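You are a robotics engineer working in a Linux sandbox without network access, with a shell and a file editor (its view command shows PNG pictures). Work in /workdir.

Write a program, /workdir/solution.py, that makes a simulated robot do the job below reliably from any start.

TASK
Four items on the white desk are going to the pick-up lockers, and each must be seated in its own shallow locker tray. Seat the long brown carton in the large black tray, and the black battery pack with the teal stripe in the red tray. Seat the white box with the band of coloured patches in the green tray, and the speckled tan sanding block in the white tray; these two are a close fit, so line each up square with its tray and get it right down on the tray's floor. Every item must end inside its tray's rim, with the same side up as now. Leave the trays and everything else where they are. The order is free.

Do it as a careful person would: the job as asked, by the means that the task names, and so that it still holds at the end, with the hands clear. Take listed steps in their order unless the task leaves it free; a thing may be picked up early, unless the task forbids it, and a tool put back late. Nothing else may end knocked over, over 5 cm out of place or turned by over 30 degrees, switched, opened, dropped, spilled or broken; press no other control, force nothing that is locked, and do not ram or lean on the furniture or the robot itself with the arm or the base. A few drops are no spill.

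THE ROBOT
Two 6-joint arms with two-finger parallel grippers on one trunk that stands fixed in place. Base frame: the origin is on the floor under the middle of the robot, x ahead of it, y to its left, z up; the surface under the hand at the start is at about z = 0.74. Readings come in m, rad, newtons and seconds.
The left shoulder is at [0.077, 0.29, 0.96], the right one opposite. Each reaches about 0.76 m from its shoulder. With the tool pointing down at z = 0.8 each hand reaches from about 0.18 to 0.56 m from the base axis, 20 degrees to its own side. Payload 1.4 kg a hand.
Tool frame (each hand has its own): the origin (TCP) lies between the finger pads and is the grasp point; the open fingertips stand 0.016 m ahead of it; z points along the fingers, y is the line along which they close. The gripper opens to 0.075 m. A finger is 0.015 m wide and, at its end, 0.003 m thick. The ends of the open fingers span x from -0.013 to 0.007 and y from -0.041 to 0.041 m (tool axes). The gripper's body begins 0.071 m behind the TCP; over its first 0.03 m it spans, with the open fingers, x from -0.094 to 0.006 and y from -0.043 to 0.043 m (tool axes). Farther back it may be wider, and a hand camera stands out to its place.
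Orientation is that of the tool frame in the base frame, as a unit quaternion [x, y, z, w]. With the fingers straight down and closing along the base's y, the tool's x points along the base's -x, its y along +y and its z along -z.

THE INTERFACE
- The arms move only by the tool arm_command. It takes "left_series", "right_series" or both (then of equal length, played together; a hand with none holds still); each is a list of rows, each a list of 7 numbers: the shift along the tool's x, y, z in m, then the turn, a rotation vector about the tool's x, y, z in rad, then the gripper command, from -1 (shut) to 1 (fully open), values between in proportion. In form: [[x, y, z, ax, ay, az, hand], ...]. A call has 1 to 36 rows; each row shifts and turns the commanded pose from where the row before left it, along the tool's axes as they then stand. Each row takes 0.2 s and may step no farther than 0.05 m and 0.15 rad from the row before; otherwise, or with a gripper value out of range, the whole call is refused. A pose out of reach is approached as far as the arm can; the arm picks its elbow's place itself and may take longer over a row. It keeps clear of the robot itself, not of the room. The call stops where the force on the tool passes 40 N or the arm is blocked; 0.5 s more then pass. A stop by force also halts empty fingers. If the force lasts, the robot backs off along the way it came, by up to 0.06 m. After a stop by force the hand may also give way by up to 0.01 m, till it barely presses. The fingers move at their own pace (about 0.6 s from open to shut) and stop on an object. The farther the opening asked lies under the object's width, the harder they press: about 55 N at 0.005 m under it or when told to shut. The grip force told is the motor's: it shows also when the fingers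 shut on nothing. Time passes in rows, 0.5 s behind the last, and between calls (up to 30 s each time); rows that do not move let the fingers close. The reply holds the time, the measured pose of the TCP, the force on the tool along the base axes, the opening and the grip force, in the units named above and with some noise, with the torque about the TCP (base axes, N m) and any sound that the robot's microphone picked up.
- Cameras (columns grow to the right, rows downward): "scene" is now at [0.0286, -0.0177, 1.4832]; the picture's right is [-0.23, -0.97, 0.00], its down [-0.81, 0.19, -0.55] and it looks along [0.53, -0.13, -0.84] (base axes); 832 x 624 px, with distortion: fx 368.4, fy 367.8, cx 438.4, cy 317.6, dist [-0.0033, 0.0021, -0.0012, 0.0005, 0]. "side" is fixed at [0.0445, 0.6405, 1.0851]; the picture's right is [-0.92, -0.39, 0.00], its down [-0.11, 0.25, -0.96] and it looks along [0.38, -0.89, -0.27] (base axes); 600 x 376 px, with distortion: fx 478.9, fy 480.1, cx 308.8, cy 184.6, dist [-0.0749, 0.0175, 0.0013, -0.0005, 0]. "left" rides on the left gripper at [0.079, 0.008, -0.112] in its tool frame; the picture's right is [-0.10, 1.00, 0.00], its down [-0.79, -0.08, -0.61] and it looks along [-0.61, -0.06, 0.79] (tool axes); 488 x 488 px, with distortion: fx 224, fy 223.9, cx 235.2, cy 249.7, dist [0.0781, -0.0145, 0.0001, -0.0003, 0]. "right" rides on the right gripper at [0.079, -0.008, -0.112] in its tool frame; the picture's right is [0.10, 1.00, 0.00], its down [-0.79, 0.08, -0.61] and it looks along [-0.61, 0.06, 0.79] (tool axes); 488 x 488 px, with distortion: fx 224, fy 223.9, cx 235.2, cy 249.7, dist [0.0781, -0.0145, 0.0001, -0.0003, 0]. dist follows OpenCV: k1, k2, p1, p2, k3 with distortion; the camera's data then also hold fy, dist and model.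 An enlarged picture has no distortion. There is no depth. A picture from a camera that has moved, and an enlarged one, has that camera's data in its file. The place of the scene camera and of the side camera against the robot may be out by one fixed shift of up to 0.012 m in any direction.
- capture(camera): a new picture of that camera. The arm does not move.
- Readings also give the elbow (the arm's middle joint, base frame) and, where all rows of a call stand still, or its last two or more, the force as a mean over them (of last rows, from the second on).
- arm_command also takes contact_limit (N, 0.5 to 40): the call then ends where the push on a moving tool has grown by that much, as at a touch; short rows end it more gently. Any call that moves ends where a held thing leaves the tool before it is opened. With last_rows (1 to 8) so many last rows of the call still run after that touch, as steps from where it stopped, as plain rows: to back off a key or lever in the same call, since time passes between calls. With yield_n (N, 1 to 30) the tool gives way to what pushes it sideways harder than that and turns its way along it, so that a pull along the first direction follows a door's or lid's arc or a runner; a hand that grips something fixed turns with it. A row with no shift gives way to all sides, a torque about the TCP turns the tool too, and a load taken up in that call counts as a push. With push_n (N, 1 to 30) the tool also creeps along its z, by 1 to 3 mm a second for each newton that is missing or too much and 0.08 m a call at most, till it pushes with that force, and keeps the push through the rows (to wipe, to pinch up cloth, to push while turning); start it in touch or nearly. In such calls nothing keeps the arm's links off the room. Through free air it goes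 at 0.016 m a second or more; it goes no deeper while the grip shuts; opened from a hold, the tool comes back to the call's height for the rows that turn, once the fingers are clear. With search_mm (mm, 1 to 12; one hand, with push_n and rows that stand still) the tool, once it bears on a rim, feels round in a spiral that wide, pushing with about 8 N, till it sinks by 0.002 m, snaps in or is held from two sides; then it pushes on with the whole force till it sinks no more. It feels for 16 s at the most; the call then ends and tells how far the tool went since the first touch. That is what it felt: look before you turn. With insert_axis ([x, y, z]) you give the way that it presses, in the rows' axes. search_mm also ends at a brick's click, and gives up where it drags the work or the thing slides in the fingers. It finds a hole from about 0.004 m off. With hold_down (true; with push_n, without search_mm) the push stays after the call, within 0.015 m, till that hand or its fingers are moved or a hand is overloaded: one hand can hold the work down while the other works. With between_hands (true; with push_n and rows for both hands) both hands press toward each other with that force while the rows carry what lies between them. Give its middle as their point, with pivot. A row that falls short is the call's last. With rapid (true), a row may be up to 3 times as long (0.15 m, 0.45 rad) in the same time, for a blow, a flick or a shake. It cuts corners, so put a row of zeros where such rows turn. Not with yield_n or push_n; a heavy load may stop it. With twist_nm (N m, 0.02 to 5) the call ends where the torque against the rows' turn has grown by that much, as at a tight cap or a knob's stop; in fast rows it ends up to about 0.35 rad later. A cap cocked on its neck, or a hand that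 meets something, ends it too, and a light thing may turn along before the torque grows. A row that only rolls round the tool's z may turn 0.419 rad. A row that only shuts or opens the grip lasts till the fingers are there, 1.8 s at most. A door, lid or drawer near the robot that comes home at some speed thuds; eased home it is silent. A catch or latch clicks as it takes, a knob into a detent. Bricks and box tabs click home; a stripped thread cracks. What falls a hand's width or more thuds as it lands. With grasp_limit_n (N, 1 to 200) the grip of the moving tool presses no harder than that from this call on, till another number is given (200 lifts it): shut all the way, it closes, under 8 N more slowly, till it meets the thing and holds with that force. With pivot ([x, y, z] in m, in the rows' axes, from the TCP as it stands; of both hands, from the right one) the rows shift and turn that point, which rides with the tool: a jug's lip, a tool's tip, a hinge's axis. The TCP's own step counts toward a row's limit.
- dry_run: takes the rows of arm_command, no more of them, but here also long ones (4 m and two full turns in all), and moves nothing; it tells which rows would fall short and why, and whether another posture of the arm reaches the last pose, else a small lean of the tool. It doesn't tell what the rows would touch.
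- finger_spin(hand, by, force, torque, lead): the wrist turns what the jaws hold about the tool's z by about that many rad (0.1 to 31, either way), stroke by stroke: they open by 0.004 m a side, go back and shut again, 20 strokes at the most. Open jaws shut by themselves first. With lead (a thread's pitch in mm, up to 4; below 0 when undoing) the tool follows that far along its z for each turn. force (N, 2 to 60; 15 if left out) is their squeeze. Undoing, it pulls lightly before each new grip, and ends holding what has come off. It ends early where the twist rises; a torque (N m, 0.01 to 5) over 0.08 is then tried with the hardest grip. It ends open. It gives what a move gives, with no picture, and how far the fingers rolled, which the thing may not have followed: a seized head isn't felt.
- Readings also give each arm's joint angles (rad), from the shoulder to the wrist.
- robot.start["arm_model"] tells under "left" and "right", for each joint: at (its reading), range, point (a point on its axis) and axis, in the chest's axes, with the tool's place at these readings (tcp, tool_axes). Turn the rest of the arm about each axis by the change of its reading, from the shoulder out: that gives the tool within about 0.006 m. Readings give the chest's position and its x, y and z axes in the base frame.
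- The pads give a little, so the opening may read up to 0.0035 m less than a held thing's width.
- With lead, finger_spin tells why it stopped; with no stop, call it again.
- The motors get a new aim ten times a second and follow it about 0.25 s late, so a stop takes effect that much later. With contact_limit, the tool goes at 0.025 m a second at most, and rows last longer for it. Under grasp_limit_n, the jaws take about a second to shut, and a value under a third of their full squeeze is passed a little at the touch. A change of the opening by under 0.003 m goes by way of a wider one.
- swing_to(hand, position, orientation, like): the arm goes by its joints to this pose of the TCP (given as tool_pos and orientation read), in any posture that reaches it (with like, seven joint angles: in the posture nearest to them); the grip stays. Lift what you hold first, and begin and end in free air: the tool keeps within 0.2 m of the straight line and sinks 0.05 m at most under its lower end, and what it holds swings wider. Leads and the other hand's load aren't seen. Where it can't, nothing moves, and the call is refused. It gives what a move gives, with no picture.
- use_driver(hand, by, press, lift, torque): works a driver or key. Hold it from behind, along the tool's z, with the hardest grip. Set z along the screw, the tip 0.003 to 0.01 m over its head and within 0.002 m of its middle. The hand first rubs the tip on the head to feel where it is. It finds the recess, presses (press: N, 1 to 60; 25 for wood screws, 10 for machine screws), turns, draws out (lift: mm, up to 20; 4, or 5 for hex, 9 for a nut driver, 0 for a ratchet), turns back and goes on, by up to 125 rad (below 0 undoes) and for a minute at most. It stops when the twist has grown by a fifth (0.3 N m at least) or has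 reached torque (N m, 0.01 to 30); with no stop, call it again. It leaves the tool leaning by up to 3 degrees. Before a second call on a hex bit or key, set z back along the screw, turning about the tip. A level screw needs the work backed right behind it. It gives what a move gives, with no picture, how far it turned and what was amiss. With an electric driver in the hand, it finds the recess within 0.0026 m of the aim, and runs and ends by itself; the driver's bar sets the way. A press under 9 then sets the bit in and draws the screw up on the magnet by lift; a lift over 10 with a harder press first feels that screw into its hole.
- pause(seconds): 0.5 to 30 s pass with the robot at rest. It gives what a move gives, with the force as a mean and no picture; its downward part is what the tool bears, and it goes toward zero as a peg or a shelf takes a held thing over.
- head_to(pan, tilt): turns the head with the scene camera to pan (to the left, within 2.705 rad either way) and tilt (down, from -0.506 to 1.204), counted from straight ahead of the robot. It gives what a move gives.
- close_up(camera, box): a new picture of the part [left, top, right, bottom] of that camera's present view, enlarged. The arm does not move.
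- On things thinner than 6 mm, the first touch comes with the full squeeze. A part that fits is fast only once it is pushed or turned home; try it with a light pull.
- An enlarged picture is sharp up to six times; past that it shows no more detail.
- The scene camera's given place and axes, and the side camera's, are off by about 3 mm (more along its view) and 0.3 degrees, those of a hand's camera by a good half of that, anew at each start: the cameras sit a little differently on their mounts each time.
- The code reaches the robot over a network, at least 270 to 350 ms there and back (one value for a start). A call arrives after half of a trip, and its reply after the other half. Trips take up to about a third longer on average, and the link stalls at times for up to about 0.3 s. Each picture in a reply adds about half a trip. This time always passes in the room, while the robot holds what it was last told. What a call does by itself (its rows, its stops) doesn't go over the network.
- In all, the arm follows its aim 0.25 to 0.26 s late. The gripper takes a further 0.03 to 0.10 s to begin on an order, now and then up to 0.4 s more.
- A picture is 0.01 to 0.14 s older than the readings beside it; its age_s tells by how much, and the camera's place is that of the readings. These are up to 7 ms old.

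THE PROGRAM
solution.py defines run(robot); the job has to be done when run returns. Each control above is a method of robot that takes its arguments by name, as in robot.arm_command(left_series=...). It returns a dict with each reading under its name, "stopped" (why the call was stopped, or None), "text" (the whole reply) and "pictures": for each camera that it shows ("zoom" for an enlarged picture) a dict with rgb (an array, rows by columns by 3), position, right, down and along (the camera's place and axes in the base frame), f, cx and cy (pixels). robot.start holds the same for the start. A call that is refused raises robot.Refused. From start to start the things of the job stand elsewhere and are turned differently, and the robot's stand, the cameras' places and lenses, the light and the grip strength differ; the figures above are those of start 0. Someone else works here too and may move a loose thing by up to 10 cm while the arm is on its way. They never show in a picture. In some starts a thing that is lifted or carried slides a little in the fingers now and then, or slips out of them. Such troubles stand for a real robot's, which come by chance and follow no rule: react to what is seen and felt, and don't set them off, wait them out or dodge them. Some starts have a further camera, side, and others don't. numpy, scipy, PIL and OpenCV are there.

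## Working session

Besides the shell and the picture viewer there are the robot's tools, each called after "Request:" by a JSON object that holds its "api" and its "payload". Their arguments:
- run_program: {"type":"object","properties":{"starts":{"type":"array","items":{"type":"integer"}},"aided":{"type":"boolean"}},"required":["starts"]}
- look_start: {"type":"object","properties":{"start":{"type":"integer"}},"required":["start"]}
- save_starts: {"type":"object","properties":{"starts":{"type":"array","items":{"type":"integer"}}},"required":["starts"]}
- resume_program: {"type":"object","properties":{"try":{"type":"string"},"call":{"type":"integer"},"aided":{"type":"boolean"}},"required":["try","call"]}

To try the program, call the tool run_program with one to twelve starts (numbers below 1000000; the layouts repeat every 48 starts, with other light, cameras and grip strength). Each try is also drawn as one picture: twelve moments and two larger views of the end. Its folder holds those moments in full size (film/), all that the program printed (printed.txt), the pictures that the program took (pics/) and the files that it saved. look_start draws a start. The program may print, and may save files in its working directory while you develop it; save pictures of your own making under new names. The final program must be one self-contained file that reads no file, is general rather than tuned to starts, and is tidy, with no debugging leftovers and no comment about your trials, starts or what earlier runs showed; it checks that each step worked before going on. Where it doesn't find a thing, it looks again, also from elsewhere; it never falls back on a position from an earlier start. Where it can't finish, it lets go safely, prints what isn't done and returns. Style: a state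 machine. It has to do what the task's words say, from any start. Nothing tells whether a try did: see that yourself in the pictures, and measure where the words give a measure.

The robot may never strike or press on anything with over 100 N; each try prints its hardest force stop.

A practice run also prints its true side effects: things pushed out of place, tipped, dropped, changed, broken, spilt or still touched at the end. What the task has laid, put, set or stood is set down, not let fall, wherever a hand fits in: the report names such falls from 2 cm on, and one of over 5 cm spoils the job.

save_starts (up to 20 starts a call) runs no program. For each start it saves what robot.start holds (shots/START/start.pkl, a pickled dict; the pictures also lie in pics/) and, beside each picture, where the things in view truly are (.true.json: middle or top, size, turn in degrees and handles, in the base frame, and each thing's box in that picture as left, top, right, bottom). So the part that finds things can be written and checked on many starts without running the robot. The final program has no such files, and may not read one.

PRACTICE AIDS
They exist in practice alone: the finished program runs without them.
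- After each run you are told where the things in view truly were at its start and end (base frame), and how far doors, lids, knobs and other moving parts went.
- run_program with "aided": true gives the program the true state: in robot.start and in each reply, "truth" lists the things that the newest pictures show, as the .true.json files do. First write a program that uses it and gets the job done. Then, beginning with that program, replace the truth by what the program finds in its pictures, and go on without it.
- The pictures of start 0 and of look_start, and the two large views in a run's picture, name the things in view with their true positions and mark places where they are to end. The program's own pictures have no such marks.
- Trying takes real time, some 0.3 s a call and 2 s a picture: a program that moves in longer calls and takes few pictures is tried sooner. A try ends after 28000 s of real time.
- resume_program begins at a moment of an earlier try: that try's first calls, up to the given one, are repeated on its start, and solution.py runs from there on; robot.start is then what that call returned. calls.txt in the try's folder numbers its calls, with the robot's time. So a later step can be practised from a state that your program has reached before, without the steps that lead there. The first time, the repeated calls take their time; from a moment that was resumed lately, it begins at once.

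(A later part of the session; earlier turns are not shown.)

```bash
cd /workdir && cat src/f_desk.py src/g_plan.py
```

```text
# ---------------------------------------------------------------- the map of the desk

@dataclass
class Obstacle:
    """A box about the middle of its underside; a hollow one has only the walls of a tray."""
    frame: np.ndarray
    size: tuple
    hollow: bool = False

    def distance(self, points):
        half = np.array(self.size) / 2
        beyond = np.abs(apply(inverse(self.frame), points) - UP * half[2]) - half
        across = np.linalg.norm(np.maximum(beyond[..., :2], 0), axis=-1) + np.minimum(beyond[..., :2].max(axis=-1), 0)
        if self.hollow:
            across = np.maximum(across, -across - TRAY_WALL)
        return (np.hypot(np.maximum(across, 0), np.maximum(beyond[..., 2], 0))
                + np.minimum(np.maximum(across, beyond[..., 2]), 0))


def obstacle(name, frame):
    return Obstacle(frame, SHAPES[name].size, SHAPES[name].hollow)


def underside(name):
    """Points spread over an item's underside."""
    length, width, _ = SHAPES[name].size
    along = np.linspace(-length / 2, length / 2, 2 + int(length / 0.015))
    return np.array(list(itertools.product(along, np.linspace(-width / 2, width / 2, 5), [0.0])))


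def room_in_tray(name, local, tray=None):
    """How far an item's underside, posed in the frame of a tray (its own by default), stays inside the rim."""
    inner = np.array(SHAPES[tray or TRAY_OF[name]].size[:2]) / 2 - TRAY_WALL
    return np.min(inner - np.abs(corners_of(name, local)[:4, :2]))


@dataclass
class Sighting:
    """What a hand picture tells: the tool's true pose, the things' poses, and how well each thing fits."""
    tool: np.ndarray
    things: dict
    fits: dict

    @property
    def quality(self):
        return sum(fit.edges * fit.count for fit in self.fits.values()) / (5 + sum(fit.count for fit in self.fits.values()))

    @property
    def support(self):
        """How many more edge pieces are found than chance would give."""
        return sum((fit.edges - 0.25) * fit.count for fit in self.fits.values())


class Desk:
    """Where the desk and the things on it are, as the cameras last showed."""
    WORK_AREA = np.array([0.49, 0.5])
    # Furniture round the work area, from the desk's near left corner: ranges of x and y, and height.
    FURNITURE = {"tent": ((0.068, 0.8), (-1.1, -0.505), 1.0), "spools": ((0.5, 0.8), (-0.505, 0.0), 0.4),
                 "left rack foot": ((0.435, 0.8), (-0.075, -0.055), 0.015),
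                 "right rack foot": ((0.435, 0.8), (-0.505, -0.485), 0.015),
                 "side table": ((0.0, 0.8), (0.09, 0.8), 0.15), "lamp": ((0.1, 0.8), (0.23, 0.8), 0.6)}
    SEARCH_ORDER = ("green tray", "red tray", "black tray", "carton", "battery",
                    "sanding block", "white tray", "white box")
    LOOK_ALIKE = {"battery": "black tray", "sanding block": "carton", "white box": "white tray"}
    LEAST_SCORE = {**dict.fromkeys(SHAPES, 0.42), "black tray": 0.3, "sanding block": 0.39, "white box": 0.48}
    GOOD_SCORE = 0.55

    def __init__(self):
        self.corner = None
        self.things = {}

    def inset(self, points):
        """How far points lie inside the work area."""
        inward = (points[..., :2] - self.corner) * (1, -1)
        return np.minimum(inward, self.WORK_AREA - inward).min(axis=-1)

    def obstacles(self, *leave_out):
        result = {name: obstacle(name, frame) for name, frame in without(self.things, *leave_out).items()}
        for name, (xs, ys, height) in self.FURNITURE.items():
            middle = self.corner + (np.mean(xs), np.mean(ys))
            result[name] = Obstacle(flat_pose(*middle, 0.0), (np.ptp(xs), np.ptp(ys), height))
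        return result

    def overlaps(self, name, frame, other, depth=0.012):
        """Whether a thing at this pose would reach that far into another's footprint."""
        footprint = Obstacle(flat_pose(*self.things[other][:2, 3], yaw_of(self.things[other]), 0.0),
                             (*SHAPES[other].size[:2], 2.0))
        return footprint.distance(apply(frame, underside(name))).min() < -depth

    def trays_under(self, name, frame):
        return [other for other in self.things
                if name in TRAY_OF and SHAPES[other].hollow and self.overlaps(name, frame, other, 0.002)]

    def freedom(self, name, shift, turn_degrees):
        """The spread of a thing's pose.  Only an item on or in a tray may stand higher or askew."""
        if self.trays_under(name, self.things[name]):
            return spread(shift, turn_degrees)
        return level_spread(shift, turn_degrees)

    def is_seated(self, name):
        if name not in self.things or TRAY_OF[name] not in self.things:
            return False
        local = inverse(self.things[TRAY_OF[name]]) @ self.things[name]
        heights = corners_of(name, local)[:4, 2] - TRAY_FLOOR
        return room_in_tray(name, local) > -0.002 and heights.max() < 0.0065

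    def search(self, view, names, strictness=1.0):
        """Finds the named things in a view of the desk; those that it doesn't show leave the map.
        Known trays are checked last, when it is clear which items hide parts of them."""
        finder = OutlineFinder(view, self.inset)
        for name in sorted((name for name in self.SEARCH_ORDER if name in names),
                           key=lambda name: SHAPES[name].hollow and name in self.things):
            self.search_for(view, finder, name, strictness * self.LEAST_SCORE[name])

    def search_for(self, view, finder, name, least):
        """A thing's known pose is preferred, and of two things that would share a place the surer one stays.
        A known tray that fits poorly stays while an unseen item may be lying on it."""
        known, hollow = self.things.pop(name, None), SHAPES[name].hollow
        alike = {other: match(view, view.camera, other, frame, self.things).certainty
                 for other, frame in self.things.items() if SHAPES[other].hollow == hollow}
        found, still_there = [], 0.0
        if known is not None:
            frame, fit = self.fit_level(view, name, known)
            still_there = fit.certainty
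            found.append((1.14 * still_there, still_there, frame))
        if still_there < self.GOOD_SCORE:
            taken = view.hidden.copy()
            for other, frame in self.things.items():
                if other == self.LOOK_ALIKE.get(name) or alike.get(other, 0) > self.GOOD_SCORE:
                    fill_hull(taken, view.project(corners_of(other, frame)))
            for candidate in finder.candidates(name, 6, taken):
                frame, fit = self.fit_resting(view, name, candidate)
                found.append((fit.certainty * (0.88 if self.trays_under(name, frame) else 1.0), fit.certainty, frame))
        for _, certainty, frame in sorted(found, key=lambda entry: -entry[0]):
            in_the_way = [other for other in alike if self.overlaps(name, frame, other)]
            if certainty > max([least] + [alike[other] for other in in_the_way]):
                self.things = {**without(self.things, *in_the_way), name: frame}
                return
        if hollow and still_there > least / 2 and not set(TRAY_OF) <= set(self.things):
            self.things[name] = known

    def fit_level(self, view, name, frame):
        return settle_on_edges(view, view.carrier, name, frame, level_spread(0.004, 2), self.things)

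    def fit_resting(self, view, name, frame):
        """The best pose near one on the desk.  Over a tray, an item stands on its floor or lies on its rim."""
        trays = self.trays_under(name, frame)
        if not trays:
            return self.fit_level(view, name, frame)
        top, rim = pose(UP * SHAPES[name].size[2]), SHAPES[trays[0]].size[2]
        sight = (view.camera - frame @ top)[:3, 3]
        rise, to_tray = sight / sight[2], inverse(self.things[trays[0]])
        on_floor, fit = self.fit_level(view, name, shifted(frame, rise * TRAY_FLOOR))
        if fit.certainty > self.GOOD_SCORE and room_in_tray(name, to_tray @ on_floor, trays[0]) > -0.004:
            return on_floor, fit
        starts = [shifted(frame @ top @ turned(*tilt) @ inverse(top), rise * 0.6 * rim)
                  for tilt in ((13, 0), (-13, 0), (0, 7), (0, -7))] + [shifted(frame, rise * rim)]
        on_rim = [settle_on_edges(view, view.carrier, name, start, spread((0.005, 0.005, 0.002), 3), self.things)
                  for start in starts]
        on_rim = [found for found in on_rim if room_in_tray(name, to_tray @ found[0], trays[0]) < 0.004]
        return max([(on_floor, fit)] + on_rim, key=lambda found: found[1].certainty)

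    def locate_hand(self, view, expected, deviation, held):
        """Finds the hand in the map, first near the expected pose and then farther off; a pose that is farther
        off needs much more support from the picture.  held: the item in the hand, posed in the tool's axes."""
        best = self.sighting(view, expected, deviation, expected, held)
        wide = spread(0.008, 2.5)
        to_beat = best.support + 3 + 12 * np.mean(1 - deviation / wide)
        for turn in ((0, 0, 0), (0, 4, 0), (0, -4, 0), (4, 0, 0), (-4, 0, 0)):
            if best.quality > 0.48:
                break
            other = self.sighting(view, nudged(expected, spread(0.0, turn)), wide, expected, held)
            if other.support > to_beat:
                best, to_beat = other, other.support + 3
        return best

    def sighting(self, view, tool, deviation, expected, held):
        things = without(self.things, *held)
        for scale in (1.0, 0.4):
            occluders = {name: tool @ frame for name, frame in held.items()}
            tool = seek_carrier(view, tool, deviation * scale, things, occluders)
        hand = Guess(tool, 1.5 * deviation, expected)
        guesses = {name: Guess(frame, self.freedom(name, 0.0015, 0.8)) for name, frame in things.items()}
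        fit_edges(view, hand, guesses, occluders)
        things = {name: guess.pose for name, guess in guesses.items()}
        return Sighting(hand.pose, things, {name: match(view, hand.pose @ view.mount, name, frame, {**things, **occluders})
                                            for name, frame in things.items()})


# ---------------------------------------------------------------- choosing grasps and paths

STRAIGHT_DOWN = pose(axes=np.diag([-1.0, 1.0, -1.0]))
END_FOR_END = turned(yaw=180)
HOVER = 0.075
FOREARM_RADII = (0.04, 0.044, 0.048, 0.053, 0.058, 0.058, 0.058, 0.058, 0.058)    # from the wrist to the elbow
STAND = Obstacle(pose((-0.1, 0, 0)), (0.516, 2.0, 0.855))    # the robot's own table, which it keeps clear of


def grasps_of(name):
    """Poses of the tool in an item's frame, and how poor each is.  The fingers close across the item,
    lean along it, and keep their tips above the rim of the tray that it will stand in."""
    length, _, height = SHAPES[name].size
    tips = finger_outline(0.0, 1)[0]
    levels = np.unique(np.minimum((0.019, 0.025), height - 0.014))
    poses, costs = [], []
    for lean, along in itertools.product(range(-20, 56, 5), np.linspace(-0.38, 0.38, 9) * length):
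        axes = turned(pitch=-lean) @ STRAIGHT_DOWN
        lever = along + 0.006 * np.sin(np.radians(lean))
        for level in levels:
            poses.append(shifted(axes, (along, 0, level - apply(axes, tips)[:, 2].min())))
            costs.append((lean / (35 if lean > 0 else 12)) ** 2 + (lever / 0.02) ** 2 + 100 * (level - levels[0]))
    return np.array(poses), np.array(costs)


def seats_of(name):
    """Poses of an item in its tray's frame from which it comes to lie on the floor, and how poor each is."""
    poses, costs = [], []
    yaws = (0,) if name in CLOSE_FITS else (0, -4, 4, -8, 8)
    for roll, pitch, yaw, shift in itertools.product((0, -7, 7, -14, 14), (0, -8, 8), yaws, (0, -9, 9)):
        local = shifted(turned(roll, pitch, yaw), (shift / 1000, 0, 0))
        local = shifted(local, UP * (TRAY_FLOOR - corners_of(name, local)[:, 2].min()))
        cost = (roll / 6) ** 2 + (pitch / 5) ** 2 + (yaw / 4) ** 2 + (shift / 8) ** 2
        if cost == 0 or room_in_tray(name, local) > 0.0034:
            poses += [local, local @ END_FOR_END]
            costs += [cost, cost]
    return np.array(poses), np.array(costs)


def skews():
    """Turns by which the open fingers may be out of square with an item; closing them squares it."""
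    angles = list(itertools.product((0, -7, 7, -14, 14), repeat=2))
    return (np.array([turned(roll, 0, yaw) for roll, yaw in angles]),
            np.array([(roll / 5.5) ** 2 + (yaw / 8) ** 2 for roll, yaw in angles]))


GRASPS = {name: grasps_of(name) for name in TRAY_OF}
SEATS = {name: seats_of(name) for name in TRAY_OF}
SKEWS = skews()


def clearances(arm, tools, opening, obstacles):
    """For each tool pose, the arm's distance from each obstacle (last axis), and from the desk or the stand."""
    spheres = hand_spheres(opening)
    elbow, wrist = arm.kinematics.links(arm.solve(tools)[0])
    forearm = np.linspace(wrist + arm.error[:3], elbow, len(FOREARM_RADII), axis=-2)
    points = np.concatenate([apply_each(tools, spheres[:, :3]), forearm], axis=-2)
    radii = np.r_[spheres[:, 3], FOREARM_RADII]
    distances = [(thing.distance(points) - radii).min(axis=-1) for thing in obstacles.values()]
    to_stand = STAND.distance(apply_each(arm.as_read(tools), spheres[-1:, :3]))[..., 0] - spheres[-1, 3]
    return np.stack(distances, axis=-1), np.minimum((points[..., 2] - radii).min(axis=-1) - DESK_Z, to_stand)


def best_options(arm, tools, costs, opening, obstacles, close_by=(), tried=8):
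    """tools holds several poses (second axis) for each case (first axis).  Gives for each case the least
    cost, counting reach and clearance, and which pose has it.  close_by names obstacles that may be near."""
    joints, spare = arm.solve(tools)
    raised = tools.copy()
    raised[..., 2, 3] += HOVER
    play = np.minimum(arm.kinematics.play(joints), arm.kinematics.play(arm.solve(raised)[0]) + 0.05)
    costs = costs + 0.04 / np.maximum(spare, 1e-4) + 0.1 / np.maximum(play, 1e-3)
    costs[(spare < 0.003) | (play < 0.05)] = np.inf
    cases, options = np.broadcast_arrays(np.arange(len(costs))[:, None], np.argsort(costs, axis=1)[:, :tried])
    costs = costs[cases, options]
    possible = np.isfinite(costs)
    if possible.any():
        apart, above = clearances(arm, tools[cases[possible], options[possible]], opening, obstacles)
        wanted = np.array([0.0035 if name in close_by else 0.012 for name in obstacles])
        crowding = np.sum((wanted / np.maximum(apart, 1e-4)) ** 2, axis=1) + (0.005 / np.maximum(above, 1e-4)) ** 2
        costs[possible] += np.where(np.all(apart > wanted / 3, axis=1) & (above > 0.003), crowding, np.inf)
    best = costs.argmin(axis=1)
    return costs[cases[:, 0], best], options[cases[:, 0], best]


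def keeps_off(distances, obstacles, margin):
    """Whether a way keeps a margin from all obstacles (second axis).  Where it begins or ends
    closer to the furniture, it is enough that it gets no closer than that."""
    ends = np.where([name in Desk.FURNITURE for name in obstacles], distances[[0, -1]].min(axis=0) - 0.001, margin)
    return np.all(distances > np.clip(ends, 0.0, margin))


def path_is_free(arm, tools, opening, obstacles, margin):
    tools = np.array(tools)
    joints, spare = arm.solve(tools)
    if spare.min() < 0.001 or arm.kinematics.play(joints).min() < 0 or np.abs(np.diff(joints, axis=0)).max(initial=0) > 0.7:
        return False
    apart, above = clearances(arm, tools, opening, obstacles)
    return keeps_off(apart, obstacles, margin) and above.min() > 0.002


def release_opening(name):
    """Wide enough to free the item, yet too narrow for the fingertips to catch the tray from within."""
    return min(SHAPES[name].size[1] + 0.009, SHAPES[TRAY_OF[name]].size[1] - 2 * TRAY_WALL - 0.0075)


def with_clear_underside(name, frame, height):
    return shifted(frame, UP * max(0.0, DESK_Z + height - corners_of(name, frame)[:, 2].min()))


@dataclass
class Move:
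    """One carry of an item.  hold and pick are tool poses in the item's frame: once it is gripped, and
    before the fingers close.  spot is where it is set down on the desk, or None for its tray."""
    name: str
    arm: Arm
    pick: np.ndarray
    hold: np.ndarray
    spot: np.ndarray
    cost: float


class Planner:
    RELAY_COST = 6.0
    CARRY_HEIGHTS = (0.028, 0.033, 0.037, 0.051, 0.062, 0.069, 0.075, 0.09)
    DETOURS = (0.0, 0.04, -0.04, 0.08, -0.08, 0.13, -0.13)

    def __init__(self, desk, name):
        self.desk, self.name = desk, name
        self.holds, self.hold_costs = GRASPS[name]

    def picks(self, arm):
        """For each hold, the cost of picking the item up with it and the tool's pose in the item's frame."""
        centres, axes = np.tile(np.eye(4), (2, len(self.holds), 1, 1, 1))
        centres[:, 0, :3, 3], axes[:, 0, :3, :3] = self.holds[:, :3, 3], self.holds[:, :3, :3]
        options = centres @ SKEWS[0] @ axes
        options = np.concatenate([options, END_FOR_END @ options], axis=1)
        item = self.desk.things[self.name]
        obstacles = self.desk.obstacles(*self.desk.trays_under(self.name, item))
        costs, chosen = best_options(arm, item @ options, np.tile(SKEWS[1], 2), FULL_OPENING, obstacles, [self.name])
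        costs, tools, approachable = costs + self.hold_costs, options[np.arange(len(options)), chosen], 0
        for k in np.argsort(costs)[:np.isfinite(costs).sum()]:
            if self.approach(arm, item @ tools[k]) is None:
                costs[k] = np.inf
            elif (approachable := approachable + 1) == 20:
                break
        return costs, tools

    def seatings(self, arm, holds, flip=slice(None), tried=8):
        """For each hold, the cost of seating the item with it and the item's pose in the tray."""
        seats, costs = (part[flip] for part in SEATS[self.name])
        tray = TRAY_OF[self.name]
        items = self.desk.things[tray] @ seats
        costs, chosen = best_options(arm, items @ holds[:, None], costs, release_opening(self.name),
                                     self.desk.obstacles(self.name, tray), tried=tried)
        return costs, items[chosen]

    def free_spots(self):
        xs, ys = (np.arange(0.08, side - 0.06, 0.03) for side in Desk.WORK_AREA)
        spots = np.array([flat_pose(*(self.desk.corner + (x, -y)), yaw)
                          for x, y, yaw in itertools.product(xs, ys, np.radians(np.arange(0, 180, 15)))])
        points = apply_each(spots, underside(self.name) + UP * TRAY_FLOOR)
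        free = self.desk.inset(points).min(axis=1) > 0.015
        for thing in self.desk.obstacles(self.name).values():
            free &= Obstacle(thing.frame, thing.size).distance(points).min(axis=1) > 0.018
        return spots[free]

    def at_spots(self, arm, spots, costs):
        """For each spot, the least cost of holding the item there, with the hold and the item's pose."""
        few = np.argsort(costs)[:30]
        items = np.repeat(np.stack([spots, spots @ END_FOR_END], axis=1), len(few), axis=1)
        few = np.tile(few, 2)
        totals, chosen = best_options(arm, items @ self.holds[few], costs[few], FULL_OPENING,
                                      self.desk.obstacles(self.name), tried=4)
        return totals, few[chosen], items[np.arange(len(spots)), chosen]

    def approach(self, arm, tool):
        """A free path from the parked arm to above a tool pose, or None."""
        hover = arm.drawn_in(shifted(tool, UP * HOVER))
        joints = arm.solve(hover)[0]
        path = arm.joint_path(Arm.PARKED, np.r_[joints[0], Arm.PARKED[1:]], joints)
        return path if path_is_free(arm, path, FULL_OPENING, self.desk.obstacles(), 0.01) else None

    def carry(self, arm, hold, start, goal):
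        """The lowest free path of the tool that takes the item from above start to above goal, or None.
        It goes round a tall thing rather than over it."""
        obstacles, sole = self.desk.obstacles(self.name), underside(self.name)
        turn = (yaw_of(goal) - yaw_of(start) + np.pi) % (2 * np.pi) - np.pi
        aside = unit(np.cross(UP, (goal - start)[:3, 3]))
        inset = min(0.03, *self.desk.inset(np.array([start, goal])[:, :3, 3]) - 0.001)
        angles = [angle for angle in (turn, turn - np.copysign(2 * np.pi, turn)) if abs(angle) < 4.2]
        for height, detour, angle in itertools.product(self.CARRY_HEIGHTS, self.DETOURS, angles):
            first, last = (with_clear_underside(self.name, frame, height) for frame in (start, goal))
            middle = pose((first + last)[:3, 3] / 2 + aside * detour, rot(UP * angle / 2) @ first[:3, :3])
            items = np.array([first] + between(first, middle, 0.018, 0.08) + between(middle, last, 0.018, 0.08))
            tools = arm.drawn_in(items @ hold)
            points = apply_each(tools @ inverse(hold), sole)
            apart = np.stack([thing.distance(points).min(axis=1) for thing in obstacles.values()], axis=1)
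            if (keeps_off(apart, obstacles, 0.016) and self.desk.inset(items[:, :3, 3]).min() > inset
                    and path_is_free(arm, tools, SHAPES[self.name].size[1], obstacles, 0.006)):
                return list(tools)
        return None

    def direct_moves(self, arm, picks, seatings):
        costs = picks[0] + seatings[0]
        return [(Move(self.name, arm, picks[1][k], self.holds[k], None, costs[k]), seatings[1][k])
                for k in np.argsort(costs)[:25]]

    def relay_moves(self, picks, seatings):
        """Moves to a free spot from which either arm can then seat the item."""
        spots = self.free_spots()
        if not len(spots):
            return []
        onward = np.min([self.at_spots(arm, spots, self.hold_costs + costs)[0] for arm, (costs, _) in seatings.items()], axis=0)
        onward += self.RELAY_COST + 8 * np.linalg.norm(spots[:, :3, 3] - self.desk.things[self.name][:3, 3], axis=1)
        moves = []
        for arm, (pick_costs, tools) in picks.items():
            costs, holds, items = self.at_spots(arm, spots, pick_costs)
            moves += [(Move(self.name, arm, tools[holds[k]], self.holds[holds[k]], items[k], costs[k] + onward[k]), items[k])
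                      for k in np.argsort(costs + onward)[:25]]
        return moves

    def best_move(self, pickers, arms, relay=True):
        """The best move with free paths by which one of the pickers brings the item on, or None."""
        picks = {arm: self.picks(arm) for arm in pickers}
        seatings = {arm: self.seatings(arm, self.holds) for arm in arms}
        best = self.first_free([move for arm in pickers for move in self.direct_moves(arm, picks[arm], seatings[arm])])
        if best is None or (relay and best.cost > self.RELAY_COST + 3):
            other = self.first_free(self.relay_moves(picks, seatings))
            if other is not None and (best is None or other.cost < best.cost):
                best = other
        return best

    def first_free(self, moves):
        for move, goal in sorted(moves, key=lambda entry: entry[0].cost):
            tool = self.desk.things[self.name] @ move.pick
            if (np.isfinite(move.cost) and self.approach(move.arm, tool)
                    and self.carry(move.arm, move.hold, tool @ inverse(move.hold), goal)):
                return move
        return None
```

```bash
cd /workdir && cat src/h_job.py
```

```text
# ---------------------------------------------------------------- the job

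def squared(hold):
    """The tool's pose in an item's frame once the closing fingers have centred and squared the item."""
    across = hold[:3, 1]
    turn = np.cross(across, (0, np.sign(across[1]), 0))
    return pose(hold[:3, 3] * (1, 0, 1), rot(unit(turn) * np.arcsin(np.linalg.norm(turn))) @ hold[:3, :3])


def tipped(name, frame, degrees):
    """An item's pose with its near end raised about the far lower edge."""
    edge = pose((SHAPES[name].size[0] / 2, 0, 0))
    return frame @ edge @ turned(pitch=degrees) @ inverse(edge)


class Job:
    """The state machine.  Each state returns the next one, or None at the end."""
    ORDER = ("white box", "sanding block", "carton", "battery")
    HEAD_VIEWS = ((0.0, 1.02), (0.12, 1.12), (-0.15, 0.95))
    DESK_OUTLINE = ((0.19, -0.38, DESK_Z), (0.19, 0.28, DESK_Z), (0.8, 0.0, DESK_Z + 0.05))
    BUMP = 20         # newtons at which a move near a thing ends
    STRIDE = 0.04     # how far an item is carried between two looks
    HAND_STRICTNESS = 1.25    # a hand's camera sees more clutter than the head's, so its finds must fit better
    MOST_TRIES = 8
    MOST_STATES = 900

    def __init__(self, robot):
        self.robot = robot
        self.arms = [Arm(robot, side) for side in ("left", "right")]
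        self.desk = Desk()
        self.seated, self.relayed, self.hard_to_see = set(), set(), set()
        self.tries = Counter()
        self.head = None
        self.move = None
        self.hold = None          # the tool's pose in the frame of the item that it grips
        self.origin = None        # where that item was picked up
        self.goal = None          # where it is to stand, in the frame of self.base or of the map
        self.base = None
        self.path = None          # the tool's poses on the rest of the way there
        self.planned_hold = None
        self.halts = 0

    def run(self):
        state = self.survey
        for _ in range(self.MOST_STATES):
            try:
                state = state()
            except (Halted, self.robot.Refused):
                state = self.recover
            if state is None:
                break
        self.finish()

    # ------------------------------------------------------------ seeing

    def head_view(self, angles):
        if angles != self.head:
            self.robot.head_to(pan=angles[0], tilt=angles[1])
            whole = View(self.robot.capture(camera="scene")["pictures"]["scene"])
            pixels = np.clip(whole.project(self.DESK_OUTLINE), 0, whole.rgb.shape[1::-1])
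            self.head, self.head_box = angles, [int(value) for value in (*pixels.min(axis=0), *pixels.max(axis=0))]
        return View(self.robot.close_up(camera="scene", box=self.head_box)["pictures"]["zoom"])

    def unseen(self):
        return [name for name in SHAPES if name not in self.desk.things]

    def look(self, arm, focus=None):
        """Updates the arm's error, the hold and the map from a hand picture.  Returns the names of the things
        that are not where the map has them.  focus is a thing that is sought anew near its place."""
        view, desk, held = arm.picture(), self.desk, {}
        if self.hold is not None:
            held[self.move.name] = self.item_in_hand(view)
            self.hold = inverse(held[self.move.name])
            hide(view, [corners_of(self.move.name, held[self.move.name])], 0.006)
        hide_fingers(view, arm.opening)
        way = (0.3, 1.0) if arm.last_seen is None else gap(arm.reading, arm.last_seen)
        deviation = spread(min(0.008, 0.0015 + 0.025 * way[0]), min(2.5, 0.4 + 5 * way[0] + way[1]))
        sighting = desk.locate_hand(view, arm.tool, deviation, held)
        arm.located, fits = sighting.quality > 0.33, sighting.fits
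        if arm.located:
            arm.error, arm.last_seen = offset(sighting.tool, arm.reading), arm.reading
            desk.things.update(sighting.things)
        desk.things.update({name: arm.tool @ frame for name, frame in held.items()})
        if focus in fits:
            frame, fit = settle_on_edges(view, arm.tool, focus, desk.things[focus], desk.freedom(focus, 0.005, 3),
                                         without(desk.things, focus))
            if fit.edges > max(0.45, fits[focus].edges + 0.04) and fit.count > 12:
                desk.things[focus], fits[focus] = frame, fit
        return {name for name, fit in fits.items() if fit.count > (8 if name == focus else 25)
                and fit.score < 0.7 * Desk.LEAST_SCORE[name]} - self.hard_to_see

    def item_in_hand(self, view):
        """The gripped item's pose in the tool's axes.  It may have slid down or turned between the fingers,
        or sit askew; such poses are tried when the expected one fits poorly, and must fit clearly better."""
        name, to_tool = self.move.name, inverse(self.move.arm.tool)
        others = {other: to_tool @ frame for other, frame in without(self.desk.things, name).items()}
        expected, near, far = inverse(self.hold), spread(0.001, 0.7), spread((0.004, 0.0015, 0.004), (2.5, 4, 2.5))

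        def best_of(starts):
            frame, _ = max((settle_on_edges(view, pose(), name, start, far, others) for start in starts),
                           key=lambda found: found[1].certainty)
            return settle_on_edges(view, pose(), name, frame, 2 * near, others)

        best, to_beat = expected, 0.35
        for frame, fit in (settle_on_edges(view, pose(), name, expected, near, others), best_of([expected])):
            if fit.edges > to_beat:
                best, to_beat = frame, fit.edges + 0.06
        if to_beat < 0.61:
            slides = [shifted(turned(pitch=swivel) @ expected, -drop * to_tool[:3, 2])
                      for drop in (0.0, 0.011, 0.022, 0.033) for swivel in (0, -11, 11)]
            frame, fit = best_of(slides + [twist @ expected for twist in SKEWS[0][1:]])
            if fit.certainty > max(to_beat, 0.48):
                best = frame
        return best

    def hand_view(self, arm):
        view = arm.picture()
        hide_fingers(view, arm.opening)
        return view

    def destination(self):
        return self.goal if self.base is None else self.desk.things[self.base] @ self.goal

    def still_held(self):
        return abs(self.move.arm.opening - SHAPES[self.move.name].size[1]) < 0.007

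    def lose_item(self):
        """The item has left the hand, and only a survey can tell where it lies."""
        self.hold = None
        del self.desk.things[self.move.name]

    # ------------------------------------------------------------ states

    def survey(self):
        """Maps the desk from the head camera, with the arms out of its view."""
        for arm in self.arms:
            arm.park()
        before, sought = dict(self.desk.things), list(SHAPES)
        for angles in self.HEAD_VIEWS:
            view = self.head_view(angles)
            if self.desk.corner is None:
                self.desk.corner = find_desk_corner(view)
            if self.desk.corner is not None:
                self.desk.search(view, sought)
                sought = self.unseen()
            if not sought:
                break
        unmoved = {name for name, frame in self.desk.things.items()
                   if name in before and np.all(gap(frame, before[name]) < (0.012, 0.12))}
        self.seated = {name for name in self.seated if {name, TRAY_OF[name]} <= unmoved}
        self.hard_to_see &= unmoved
        if self.desk.corner is None:
            return None
        return self.search_by_hand if sought and self.tries["search"] < 3 else self.choose

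    def search_by_hand(self):
        """Looks for what the head camera doesn't show, with each hand's camera from above the desk."""
        self.tries["search"] += 1
        for (ahead, lean), (arm, across) in itertools.product(((0.09, 0), (0.2, 20)), zip(self.arms, (0.12, 0.33))):
            place = np.r_[self.desk.corner + (ahead, -across), DESK_Z + 0.14]
            path = Planner(self.desk, self.ORDER[0]).approach(arm, shifted(turned(pitch=-lean) @ STRAIGHT_DOWN, place))
            if path and self.unseen():
                arm.follow(path)
                self.look(arm)
                self.desk.search(self.hand_view(arm), self.unseen(), self.HAND_STRICTNESS)
                arm.park()
        return self.choose

    def choose(self):
        for name in sorted(self.ORDER, key=lambda item: self.tries[item] // 3):
            known = name in self.desk.things and TRAY_OF[name] in self.desk.things
            if known and name not in self.seated and self.tries[name] < self.MOST_TRIES:
                self.move = Planner(self.desk, name).best_move(self.arms, self.arms, name not in self.relayed)
                if self.move is not None:
                    self.tries[name] += 1
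                    self.halts = 0
                    return self.approach
        return None

    def doubt(self, names):
        """Has the head camera check on things; those that it finds unmoved are merely hard to see by hand."""
        self.hard_to_see |= names
        return self.withdraw

    def approach(self):
        """Hovers over the item, finds it with the hand's camera and plans anew for the arm's true pose."""
        name, arm = self.move.name, self.move.arm
        planner = Planner(self.desk, name)
        arm.follow(planner.approach(arm, self.desk.things[name] @ self.move.pick))
        missing = self.look(arm, name)
        for _ in range(2):
            if not arm.located:
                arm.move_to(shifted(arm.tool, (-0.02, 0, 0.02)))
                missing = self.look(arm, name)
        if missing:
            return self.doubt(missing)
        if self.desk.is_seated(name):
            self.seated.add(name)
            return self.withdraw
        move = planner.best_move([arm], self.arms, name not in self.relayed)
        if move is None:
            return self.withdraw
        self.move = move
        hover = arm.drawn_in(shifted(self.desk.things[name] @ move.pick, UP * HOVER))
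        path = arm.joint_path(arm.solve(arm.tool)[0], arm.solve(hover)[0])
        if not path_is_free(arm, path, FULL_OPENING, self.desk.obstacles(), 0.01):
            arm.park()
            path = planner.approach(arm, self.desk.things[name] @ move.pick)
        arm.follow(path)
        return self.descend

    def descend(self):
        """Goes down round the item, with a look just over its top and one between the fingers."""
        name, arm, pick = self.move.name, self.move.arm, self.move.pick
        tips = apply(pick, hand_spheres(FULL_OPENING)[:, :3])[:, 2].min()
        for height in (SHAPES[name].size[2] - tips + 0.014, 0.0):
            arm.steer(shifted(self.desk.things[name] @ pick, UP * height), 0.004, rounds=2, contact_limit=self.BUMP)
            if name in self.look(arm, name):
                return self.doubt({name})
            arm.steer(shifted(self.desk.things[name] @ pick, UP * height), 0.002, contact_limit=self.BUMP)
        return self.grasp

    def grasp(self):
        name, arm = self.move.name, self.move.arm
        item = self.desk.things[name]
        if item[:3, 0] @ arm.tool[:3, 0] > 0:
            item = item @ END_FOR_END
        hold = squared(inverse(item) @ arm.tool)
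        arm.set_opening(0.0, grasp_limit_n=SQUEEZE[name])
        if not self.still_held():
            return self.withdraw
        self.hold, self.origin = hold, item
        self.base, self.goal = (TRAY_OF[name], None) if self.move.spot is None else (None, self.move.spot)
        return self.lift

    def lift(self):
        self.move.arm.rise(0.022)
        self.look(self.move.arm)
        return self.route if self.still_held() else self.recover

    def route(self):
        """Plans a low way to above where the item is to stand, and brings the item to its beginning."""
        name, arm = self.move.name, self.move.arm
        planner = Planner(self.desk, name)
        for goal in self.goals(planner):
            path = planner.carry(arm, self.hold, arm.tool @ inverse(self.hold), goal)
            if path:
                if self.base is not None:
                    self.goal = inverse(self.desk.things[self.base]) @ goal
                self.path, self.planned_hold = path[1:], self.hold
                arm.steer(path[0], 0.004, 0.01, 2)
                return self.carry
        return self.set_down_here if self.goal is self.origin else self.put_back

    def carry(self):
        """Takes the item one stride on, then looks whether it has slid in the fingers."""
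        arm, corners = self.move.arm, corners_of(self.move.name, inverse(self.planned_hold))
        ways = np.linalg.norm(apply_each(np.array(self.path), corners) - apply(arm.tool, corners), axis=2).max(axis=1)
        count = max(1, int(np.sum(np.maximum.accumulate(ways) < self.STRIDE)))
        stride = arm.drawn_in(self.path[:count])
        arm.follow(stride)
        del self.path[:count]
        if np.linalg.norm((arm.tool - stride[-1])[:2, 3]) > 0.012:
            return self.recover
        if not self.path:
            return self.align
        self.look(arm)
        if not self.still_held():
            return self.recover
        sunk = apply(arm.tool, corners)[:, 2].min() - corners_of(self.move.name, arm.tool @ inverse(self.hold))[:, 2].min()
        return self.route if sunk > 0.006 else self.carry

    def back_off(self):
        """Something held the item back: lifts it clear and looks before going on."""
        name, arm = self.move.name, self.move.arm
        arm.rise(np.clip(DESK_Z + 0.045 - corners_of(name, arm.tool @ inverse(self.hold))[:, 2].min(), 0.01, 0.03))
        self.look(arm)
        return self.route if self.still_held() else self.recover

    def goals(self, planner):
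        """Where the item may be set down with the present hold, the best first."""
        if self.base is None:
            return [self.goal]
        options = [planner.seatings(self.move.arm, self.hold[None], slice(flip, None, 2), 60) for flip in (0, 1)]
        return [items[0] for costs, items in sorted(options, key=lambda option: option[0][0]) if np.isfinite(costs[0])]

    def align(self):
        """Lines the item up just over the rim, by pictures that show both."""
        name, arm = self.move.name, self.move.arm
        height = 0.011 + (0.0 if self.base is None else SHAPES[self.base].size[2])
        for attempt in range(4):
            missing = self.look(arm, self.base)
            if not self.still_held():
                return self.recover
            if self.base in missing:
                return self.seek_tray
            if self.base is not None:
                same_way = [goal for goal in self.goals(Planner(self.desk, name))
                            if goal[:3, 0] @ self.destination()[:3, 0] > 0]
                if same_way:
                    self.goal = inverse(self.desk.things[self.base]) @ same_way[0]
            tool = arm.drawn_in(with_clear_underside(name, self.destination(), height) @ self.hold, Arm.FULL_REACH)
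            if np.all(gap(tool, arm.tool) < (0.003, 0.025)):
                break
            arm.steer(tool, 0.0015)
        snug = self.base is not None and SHAPES[self.base].size[0] - SHAPES[name].size[0] < 0.014
        return self.tuck_in if snug else self.lower

    def seek_tray(self):
        """The tray is not where it was.  Looks for it from the hand, then from the head."""
        tray, known = self.base, self.desk.things[self.base]
        self.hard_to_see.add(tray)
        for view, strictness in ((self.hand_view(self.move.arm), self.HAND_STRICTNESS),
                                 (self.head_view(self.HEAD_VIEWS[0]), 1.0)):
            self.desk.search(view, [tray], strictness)
            if tray in self.desk.things:
                if gap(self.desk.things[tray], known)[0] > 0.01:
                    self.hard_to_see.remove(tray)
                return self.route
        self.desk.things[tray] = known
        return self.put_back

    def tuck_in(self):
        """For an item nearly as long as its tray: its far end goes in first and is brought up to the
        far wall, so that all the play is left for the near end."""
        name, arm = self.move.name, self.move.arm
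        play = (SHAPES[self.base].size[0] - SHAPES[name].size[0]) / 2 - TRAY_WALL

        def slanted(from_wall, height):
            return tipped(name, self.destination() @ pose((play - from_wall, 0, height)), 7)

        arm.steer(slanted(0.007, 0.018) @ self.hold, 0.002, rounds=2)
        arm.steer(slanted(0.007, 0.005) @ self.hold, 0.002, rounds=2, contact_limit=self.BUMP)
        self.look(arm)
        for _ in range(3):
            arm.steer(slanted(0.0005, 0.005) @ self.hold, 0.001, rounds=2, contact_limit=self.BUMP)
            self.look(arm)
            along, across, up = (inverse(slanted(0.0005, 0.005)) @ self.desk.things[name])[:3, 3]
            if along > -0.0012 and abs(across) < 0.003 and up < 0.004:
                break
        self.goal = self.goal @ pose((play - 0.0012, 0, 0))
        return self.lower

    def lower(self):
        """Sets the item down, and lets go only once a picture shows that it is down."""
        name, arm = self.move.name, self.move.arm
        for press in (0.001, 0.003, 0.005):
            arm.move_to(shifted(self.destination(), -UP * press) @ self.hold, 0.004, contact_limit=self.BUMP)
            self.look(arm)
            if not self.still_held():
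                return self.recover
            excess = (corners_of(name, self.desk.things[name]) - corners_of(name, self.destination()))[:4, 2]
            if excess.min() < 0.003 and excess.max() < 0.0065:
                return self.release
        self.halts += 1
        if self.halts > 2 or self.base is None:
            return self.release
        arm.rise(0.025)
        return self.align

    def release(self):
        name, arm = self.move.name, self.move.arm
        arm.relax()
        arm.open_to(release_opening(name))
        self.hold = None
        if self.base is None and self.goal is self.move.spot:
            self.relayed.add(name)
        frame = self.desk.things[name]
        self.desk.things[name] = flat_pose(*frame[:2, 3], yaw_of(frame), DESK_Z + TRAY_FLOOR * (self.base is not None))
        arm.rise(HOVER)
        return self.inspect

    def inspect(self):
        name, arm = self.move.name, self.move.arm
        arm.set_opening(FULL_OPENING)
        if name not in self.look(arm, name) and self.desk.is_seated(name):
            self.seated.add(name)
            self.hard_to_see.clear()
        return self.survey

    def put_back(self):
        """Returns the item to where it stood, so that the desk can be surveyed anew."""
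        self.base, self.goal = None, self.origin
        return self.route

    def set_down_here(self):
        """The last resort: lowers the item until something bears it, and lets go."""
        name, arm = self.move.name, self.move.arm
        drop = corners_of(name, arm.tool @ inverse(self.hold))[:, 2].min() - DESK_Z
        try:
            arm.move_to(shifted(arm.tool, -UP * drop), 0.004, contact_limit=12)
        except Halted:
            pass
        arm.relax()
        arm.open_to(release_opening(name))
        self.lose_item()
        return self.withdraw

    def withdraw(self):
        arm = self.move.arm
        arm.open_to(FULL_OPENING)
        arm.rise(max(0.01, DESK_Z + 0.035 + HOVER - arm.tool[2, 3]))
        arm.set_opening(FULL_OPENING)
        return self.survey

    def recover(self):
        """After a move that ended early, or a lost item."""
        self.halts += 1
        if self.move is None:
            return self.survey if self.halts < 6 else None
        self.move.arm.settle()
        if self.hold is not None and self.still_held():
            return self.back_off if self.halts < 3 else self.put_back if self.halts < 5 else self.set_down_here
        if self.hold is not None:
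            self.lose_item()
        return self.withdraw if self.halts < 10 else None

    def finish(self):
        try:
            if self.hold is not None:
                self.set_down_here()
                self.withdraw()
            for arm in self.arms:
                arm.park()
        except (Halted, self.robot.Refused) as reason:
            print(f"The arms could not be parked: {reason}")
        for name in self.ORDER:
            if name not in self.seated:
                print(f"Not done: the {name} is not seated in the {TRAY_OF[name]}.")
        if len(self.seated) == len(self.ORDER):
            print("All four items are seated.")


def run(robot):
    Job(robot).run()
```

```bash
cd /workdir && cat src/z_dev.py st.py
```

```text
# ---- development hooks (not part of the final program)
import pickle, time, traceback
np.set_printoptions(precision=1, suppress=True, linewidth=200)
NAMES={'small carton':'carton','battery pack':'battery','box of colour swatches':'white box','sanding block':'sanding block','scrap tray':'black tray','reject tray':'red tray','pass tray':'green tray','bearing tray':'white tray'}
_OUT=open('out.txt','w'); _LOG=[]; _S={'t':0,'calls':0,'truth':None,'pic':None}
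def _P(*a): print(*a,file=_OUT); _OUT.flush()
def _fmt(e): return f'{e[:3]*1000}mm {np.degrees(e[3:])}d'
class _Spy:
    def __init__(s,r): s._r=r; s.start=r.start; s.Refused=r.Refused
    def __getattr__(s,n):
        f=getattr(s._r,n)
        def g(**k):
            try: r=f(**k)
            except s._r.Refused as e: _P('   REFUSED',n,e); raise
            _S['calls']+=1; _S['t']=r.get('t',_S['t'])
            if r.get('stopped'): _P('   STOPPED',_S['calls'],r['stopped'],r['text'][:300])
            for key in r:
                if 'reach' in key or 'short' in key or 'sound' in key or 'heard' in key: _P('   KEY',_S['calls'],key,r[key])
            if n=='close_up': _S['pic']=r['pictures']['zoom']; _S['truth']=r.get('truth')
            return r
        return g
def _state(name):
    f=getattr(Job,name)
    def g(self):
        if name!='carry': _P(f'[{_S["calls"]} t={_S["t"]:.0f}] {name}',self.move.name if self.move and name not in('survey','choose') else '')
        t0=time.process_time(); r=f(self); m=self.move
        if name in('choose','approach') and m is not None and r is not None and r.__name__ in('approach','descend'):
            z=m.hold[:3,2]; sk=np.degrees(min(gap(m.pick,m.hold)[1],gap(END_FOR_END@m.pick,m.hold)[1]))
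            _P(f'   plan {m.name} {m.arm.side} lean {np.degrees(np.arctan2(z[0],-z[2])):.0f} along {m.hold[0,3]*1000:.0f} z {m.hold[2,3]*1000:.0f} skew {sk:.0f} spare {m.arm.solve(self.desk.things[m.name]@m.pick)[1]*1000:.0f} cost {m.cost:.1f}','' if m.spot is None else f'relay {m.spot[:2,3]*1000}')
        if name=='grasp': _P('   width',m.arm.opening,m.arm.reply[m.arm.side+'_grip_force'])
        if name=='survey': _P('   seated',sorted(self.seated),'unseen',self.unseen(),'hard',self.hard_to_see)
        return r
    g.__name__=name; setattr(Job,name,g)
for _n in 'survey search_by_hand choose approach descend grasp lift route carry back_off align seek_tray tuck_in lower release inspect put_back set_down_here withdraw recover'.split(): _state(_n)
_locate=Desk.locate_hand
def _locate_spy(self,view,expected,deviation,held):
    r=_locate(self,view,expected,deviation,held); _S['fits']=r.fits; _S['q']=r.quality; return r
Desk.locate_hand=_locate_spy
_look=Job.look
def _look_spy(self,arm,focus=None):
    before=dict(things=dict(self.desk.things),error=arm.error.copy(),hold=self.hold,last_seen=arm.last_seen,hard=set(self.hard_to_see))
    r=_look(self,arm,focus); n=self.move.name if self.move else None
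    _LOG.append(dict(kind='look',call=_S['calls'],side=arm.side,pic=_S['pic'],truth=_S['truth'],before=before,things=dict(self.desk.things),error=arm.error.copy(),hold=self.hold,name=n,focus=focus,mount=arm.mount,opening=arm.opening,corner=self.desk.corner,reading=arm.reading))
    s=f'   look#{len(_LOG)-1} q={_S["q"]:.2f} err {_fmt(arm.error)} '+' '.join(f'{k[:2]}{k[-2:]}:{f.score:.2f}/{f.count:.0f}' for k,f in _S['fits'].items() if f.count>8)
    if r: s+=f' MISSING {r}'
    _P(s)
    s=f'      lag {offset(arm.command,arm.reading)[:3]*1000} F {arm.reply[arm.side+"_wrist_force"]} w {arm.opening}'
    if self.hold is not None: s+=f' hold {self.hold[:3,3]*1000} d {_fmt(offset(self.hold,before["hold"]))}'
    if n in self.desk.things and TRAY_OF[n] in self.desk.things:
        loc=inverse(self.desk.things[TRAY_OF[n]])@self.desk.things[n]
        if np.linalg.norm(loc[:2,3])<0.04:
            s+=f' | in tray {loc[:3,3]*1000} yaw {np.degrees(fold(yaw_of(loc))):.1f} h {(corners_of(n,loc)[:4,2]-TRAY_FLOOR)*1000}'
            T={NAMES.get(t['name']):t for t in _S['truth'] or [] if 'centre' in t}
            if n in T and TRAY_OF[n] in T:
                tr=self.desk.things[TRAY_OF[n]]; c=np.array(T[n]['centre'])-T[TRAY_OF[n]]['centre']; c[2]=T[n]['centre'][2]-DESK_Z
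                mine=apply(loc,UP*SHAPES[n].size[2]/2); s+=f' true-mine {(tr[:3,:3].T@c-mine)*1000}'
    _P(s); return r
Job.look=_look_spy
_search=Desk.search
def _search_spy(self,view,names,*a):
    before=dict(self.things); _search(self,view,names,*a)
    _LOG.append(dict(kind='search',call=_S['calls'],pic=_S['pic'],truth=_S['truth'],before=before,things=dict(self.things),corner=self.corner,names=list(names),camera=view.camera,mount=view.mount))
    _P(f'   search#{len(_LOG)-1}',' '.join(f'{k[:2]}{k[-2:]}:{match(view,view.camera,k,f,self.things).score:.2f}'+(f'(MOVED {gap(f,before[k])[0]*1000:.0f})' if k in before and gap(f,before[k])[0]>0.008 else '') for k,f in self.things.items()))
Desk.search=_search_spy
_follow=Arm.follow
def _follow_spy(self,path,**o):
    self.settle(); a=self.tool; K=self.kinematics; q0=K.solve(self.reading)[0]; c0=K.solve(self.command)[0]; _follow(self,path,**o); self.settle(); e=offset(self.tool,path[-1])
    _MOVES.append(dict(side=self.side,q0=q0,c0=c0,q1=K.solve(self.reading)[0],c1=K.solve(self.command)[0],path=self.solve(path)[0],held=self.grip<0,t=_S['t'],F=self.reply[self.side+"_wrist_force"]))
    if VERBOSE: _P(f'        mv {len(path)} {offset(path[-1],a)[:3]*1000} miss {_fmt(e)} sag {np.degrees(self.sag)} F {self.reply[self.side+"_wrist_force"]}')
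Arm.follow=_follow_spy
SABOTAGE=False; _done=set(); _align=Job.align
def align(self):
    r=_align(self); m=self.move
    if SABOTAGE and r.__name__ in('lower','tuck_in') and self.base and m.name not in _done:
        _done.add(m.name); rng=np.random.default_rng(int(_S['t']*10)); room=(np.array(SHAPES[self.base].size[:2])-SHAPES[m.name].size[:2])/2
        d=np.zeros(3); k=rng.integers(2); d[k]=(room[k]+rng.uniform(0.003,0.018))*rng.choice([-1,1]); d[2]=SHAPES[self.base].size[2]+0.004; yaw=rng.uniform(-15,15)
        _P('   SABOTAGE',d*1000,yaw); m.arm.steer(self.destination()@pose(d)@turned(yaw=yaw)@self.hold,0.003); m.arm.set_opening(FULL_OPENING); return self.recover
    return r
Job.align=align
VERBOSE=True; _MOVES=[]
SURVEY_ONLY=False
if SURVEY_ONLY:
    def _survey_only(self):
        for arm in self.arms: arm.park()
        for angles in self.HEAD_VIEWS[:2]:
            v=self.head_view(angles)
            _LOG.append(dict(kind='search',call=_S['calls'],pic=_S['pic'],truth=_S['truth'],before={},things={},corner=None,names=list(SHAPES),camera=v.camera,mount=v.mount))
    Job.run=_survey_only
def run(robot):
    try: Job(_Spy(robot)).run()
    except Exception: _P(traceback.format_exc()); print(traceback.format_exc()[-900:])
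    finally:
        _P('END calls',_S['calls'],'t',_S['t'],'cpu',time.process_time()); pickle.dump(_LOG,open('log.pkl','wb')); pickle.dump(_MOVES,open('moves.pkl','wb'))
import sys,glob,re
for d in sorted(glob.glob(f'/workdir/runs/{sys.argv[1]}*/out.txt'),key=lambda p:int(re.search(r'start(\d+)',p).group(1))):
    o=[];L=open(d).read().split('\n')
    for l in L:
        m=re.match(r'\[(\d+) t=(\d+)\] (\w+)',l)
        if m:
            s=m.group(3)
            if s in('seek_tray','back_off','put_back','set_down_here','withdraw','recover','search_by_hand'): o.append(f'{s.upper()}@{m.group(1)}')
            if s=='align' and last=='lower': o.append(f'REALIGN@{m.group(1)}')
            last=s
        elif l.startswith('   plan') and last=='approach':
            w=l.split(); i=w.index('lean'); o.append(f'{w[i-2][-5:]}:{w[i-1][0]}{w[i+1]}/s{w[i+7]}/r{w[i+9]}/c{float(w[i+11]):.0f}'+('>' if 'relay' in l else ''))
        elif 'MISSING' in l: o.append(re.search(r'look#\d+',l).group(0)+l[l.index('MISSING')+7:])
        elif re.search('STOPPED|REFUSED|KEY|Traceback|SABOTAGE',l): o.append('!'+l.strip()[:60])
        elif 'MOVED' in l: o+=re.findall(r'\w+:[\d.]+\(MOVED \d+\)',l)
        elif l.startswith('END'): o.append(l[:30])
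    q=[float(x) for x in re.findall(r' q=([\d.]+)','\n'.join(L))]
    print(d.split('/')[-2],' '.join(o),f'qmin {min(q):.2f}' if q else '')
```

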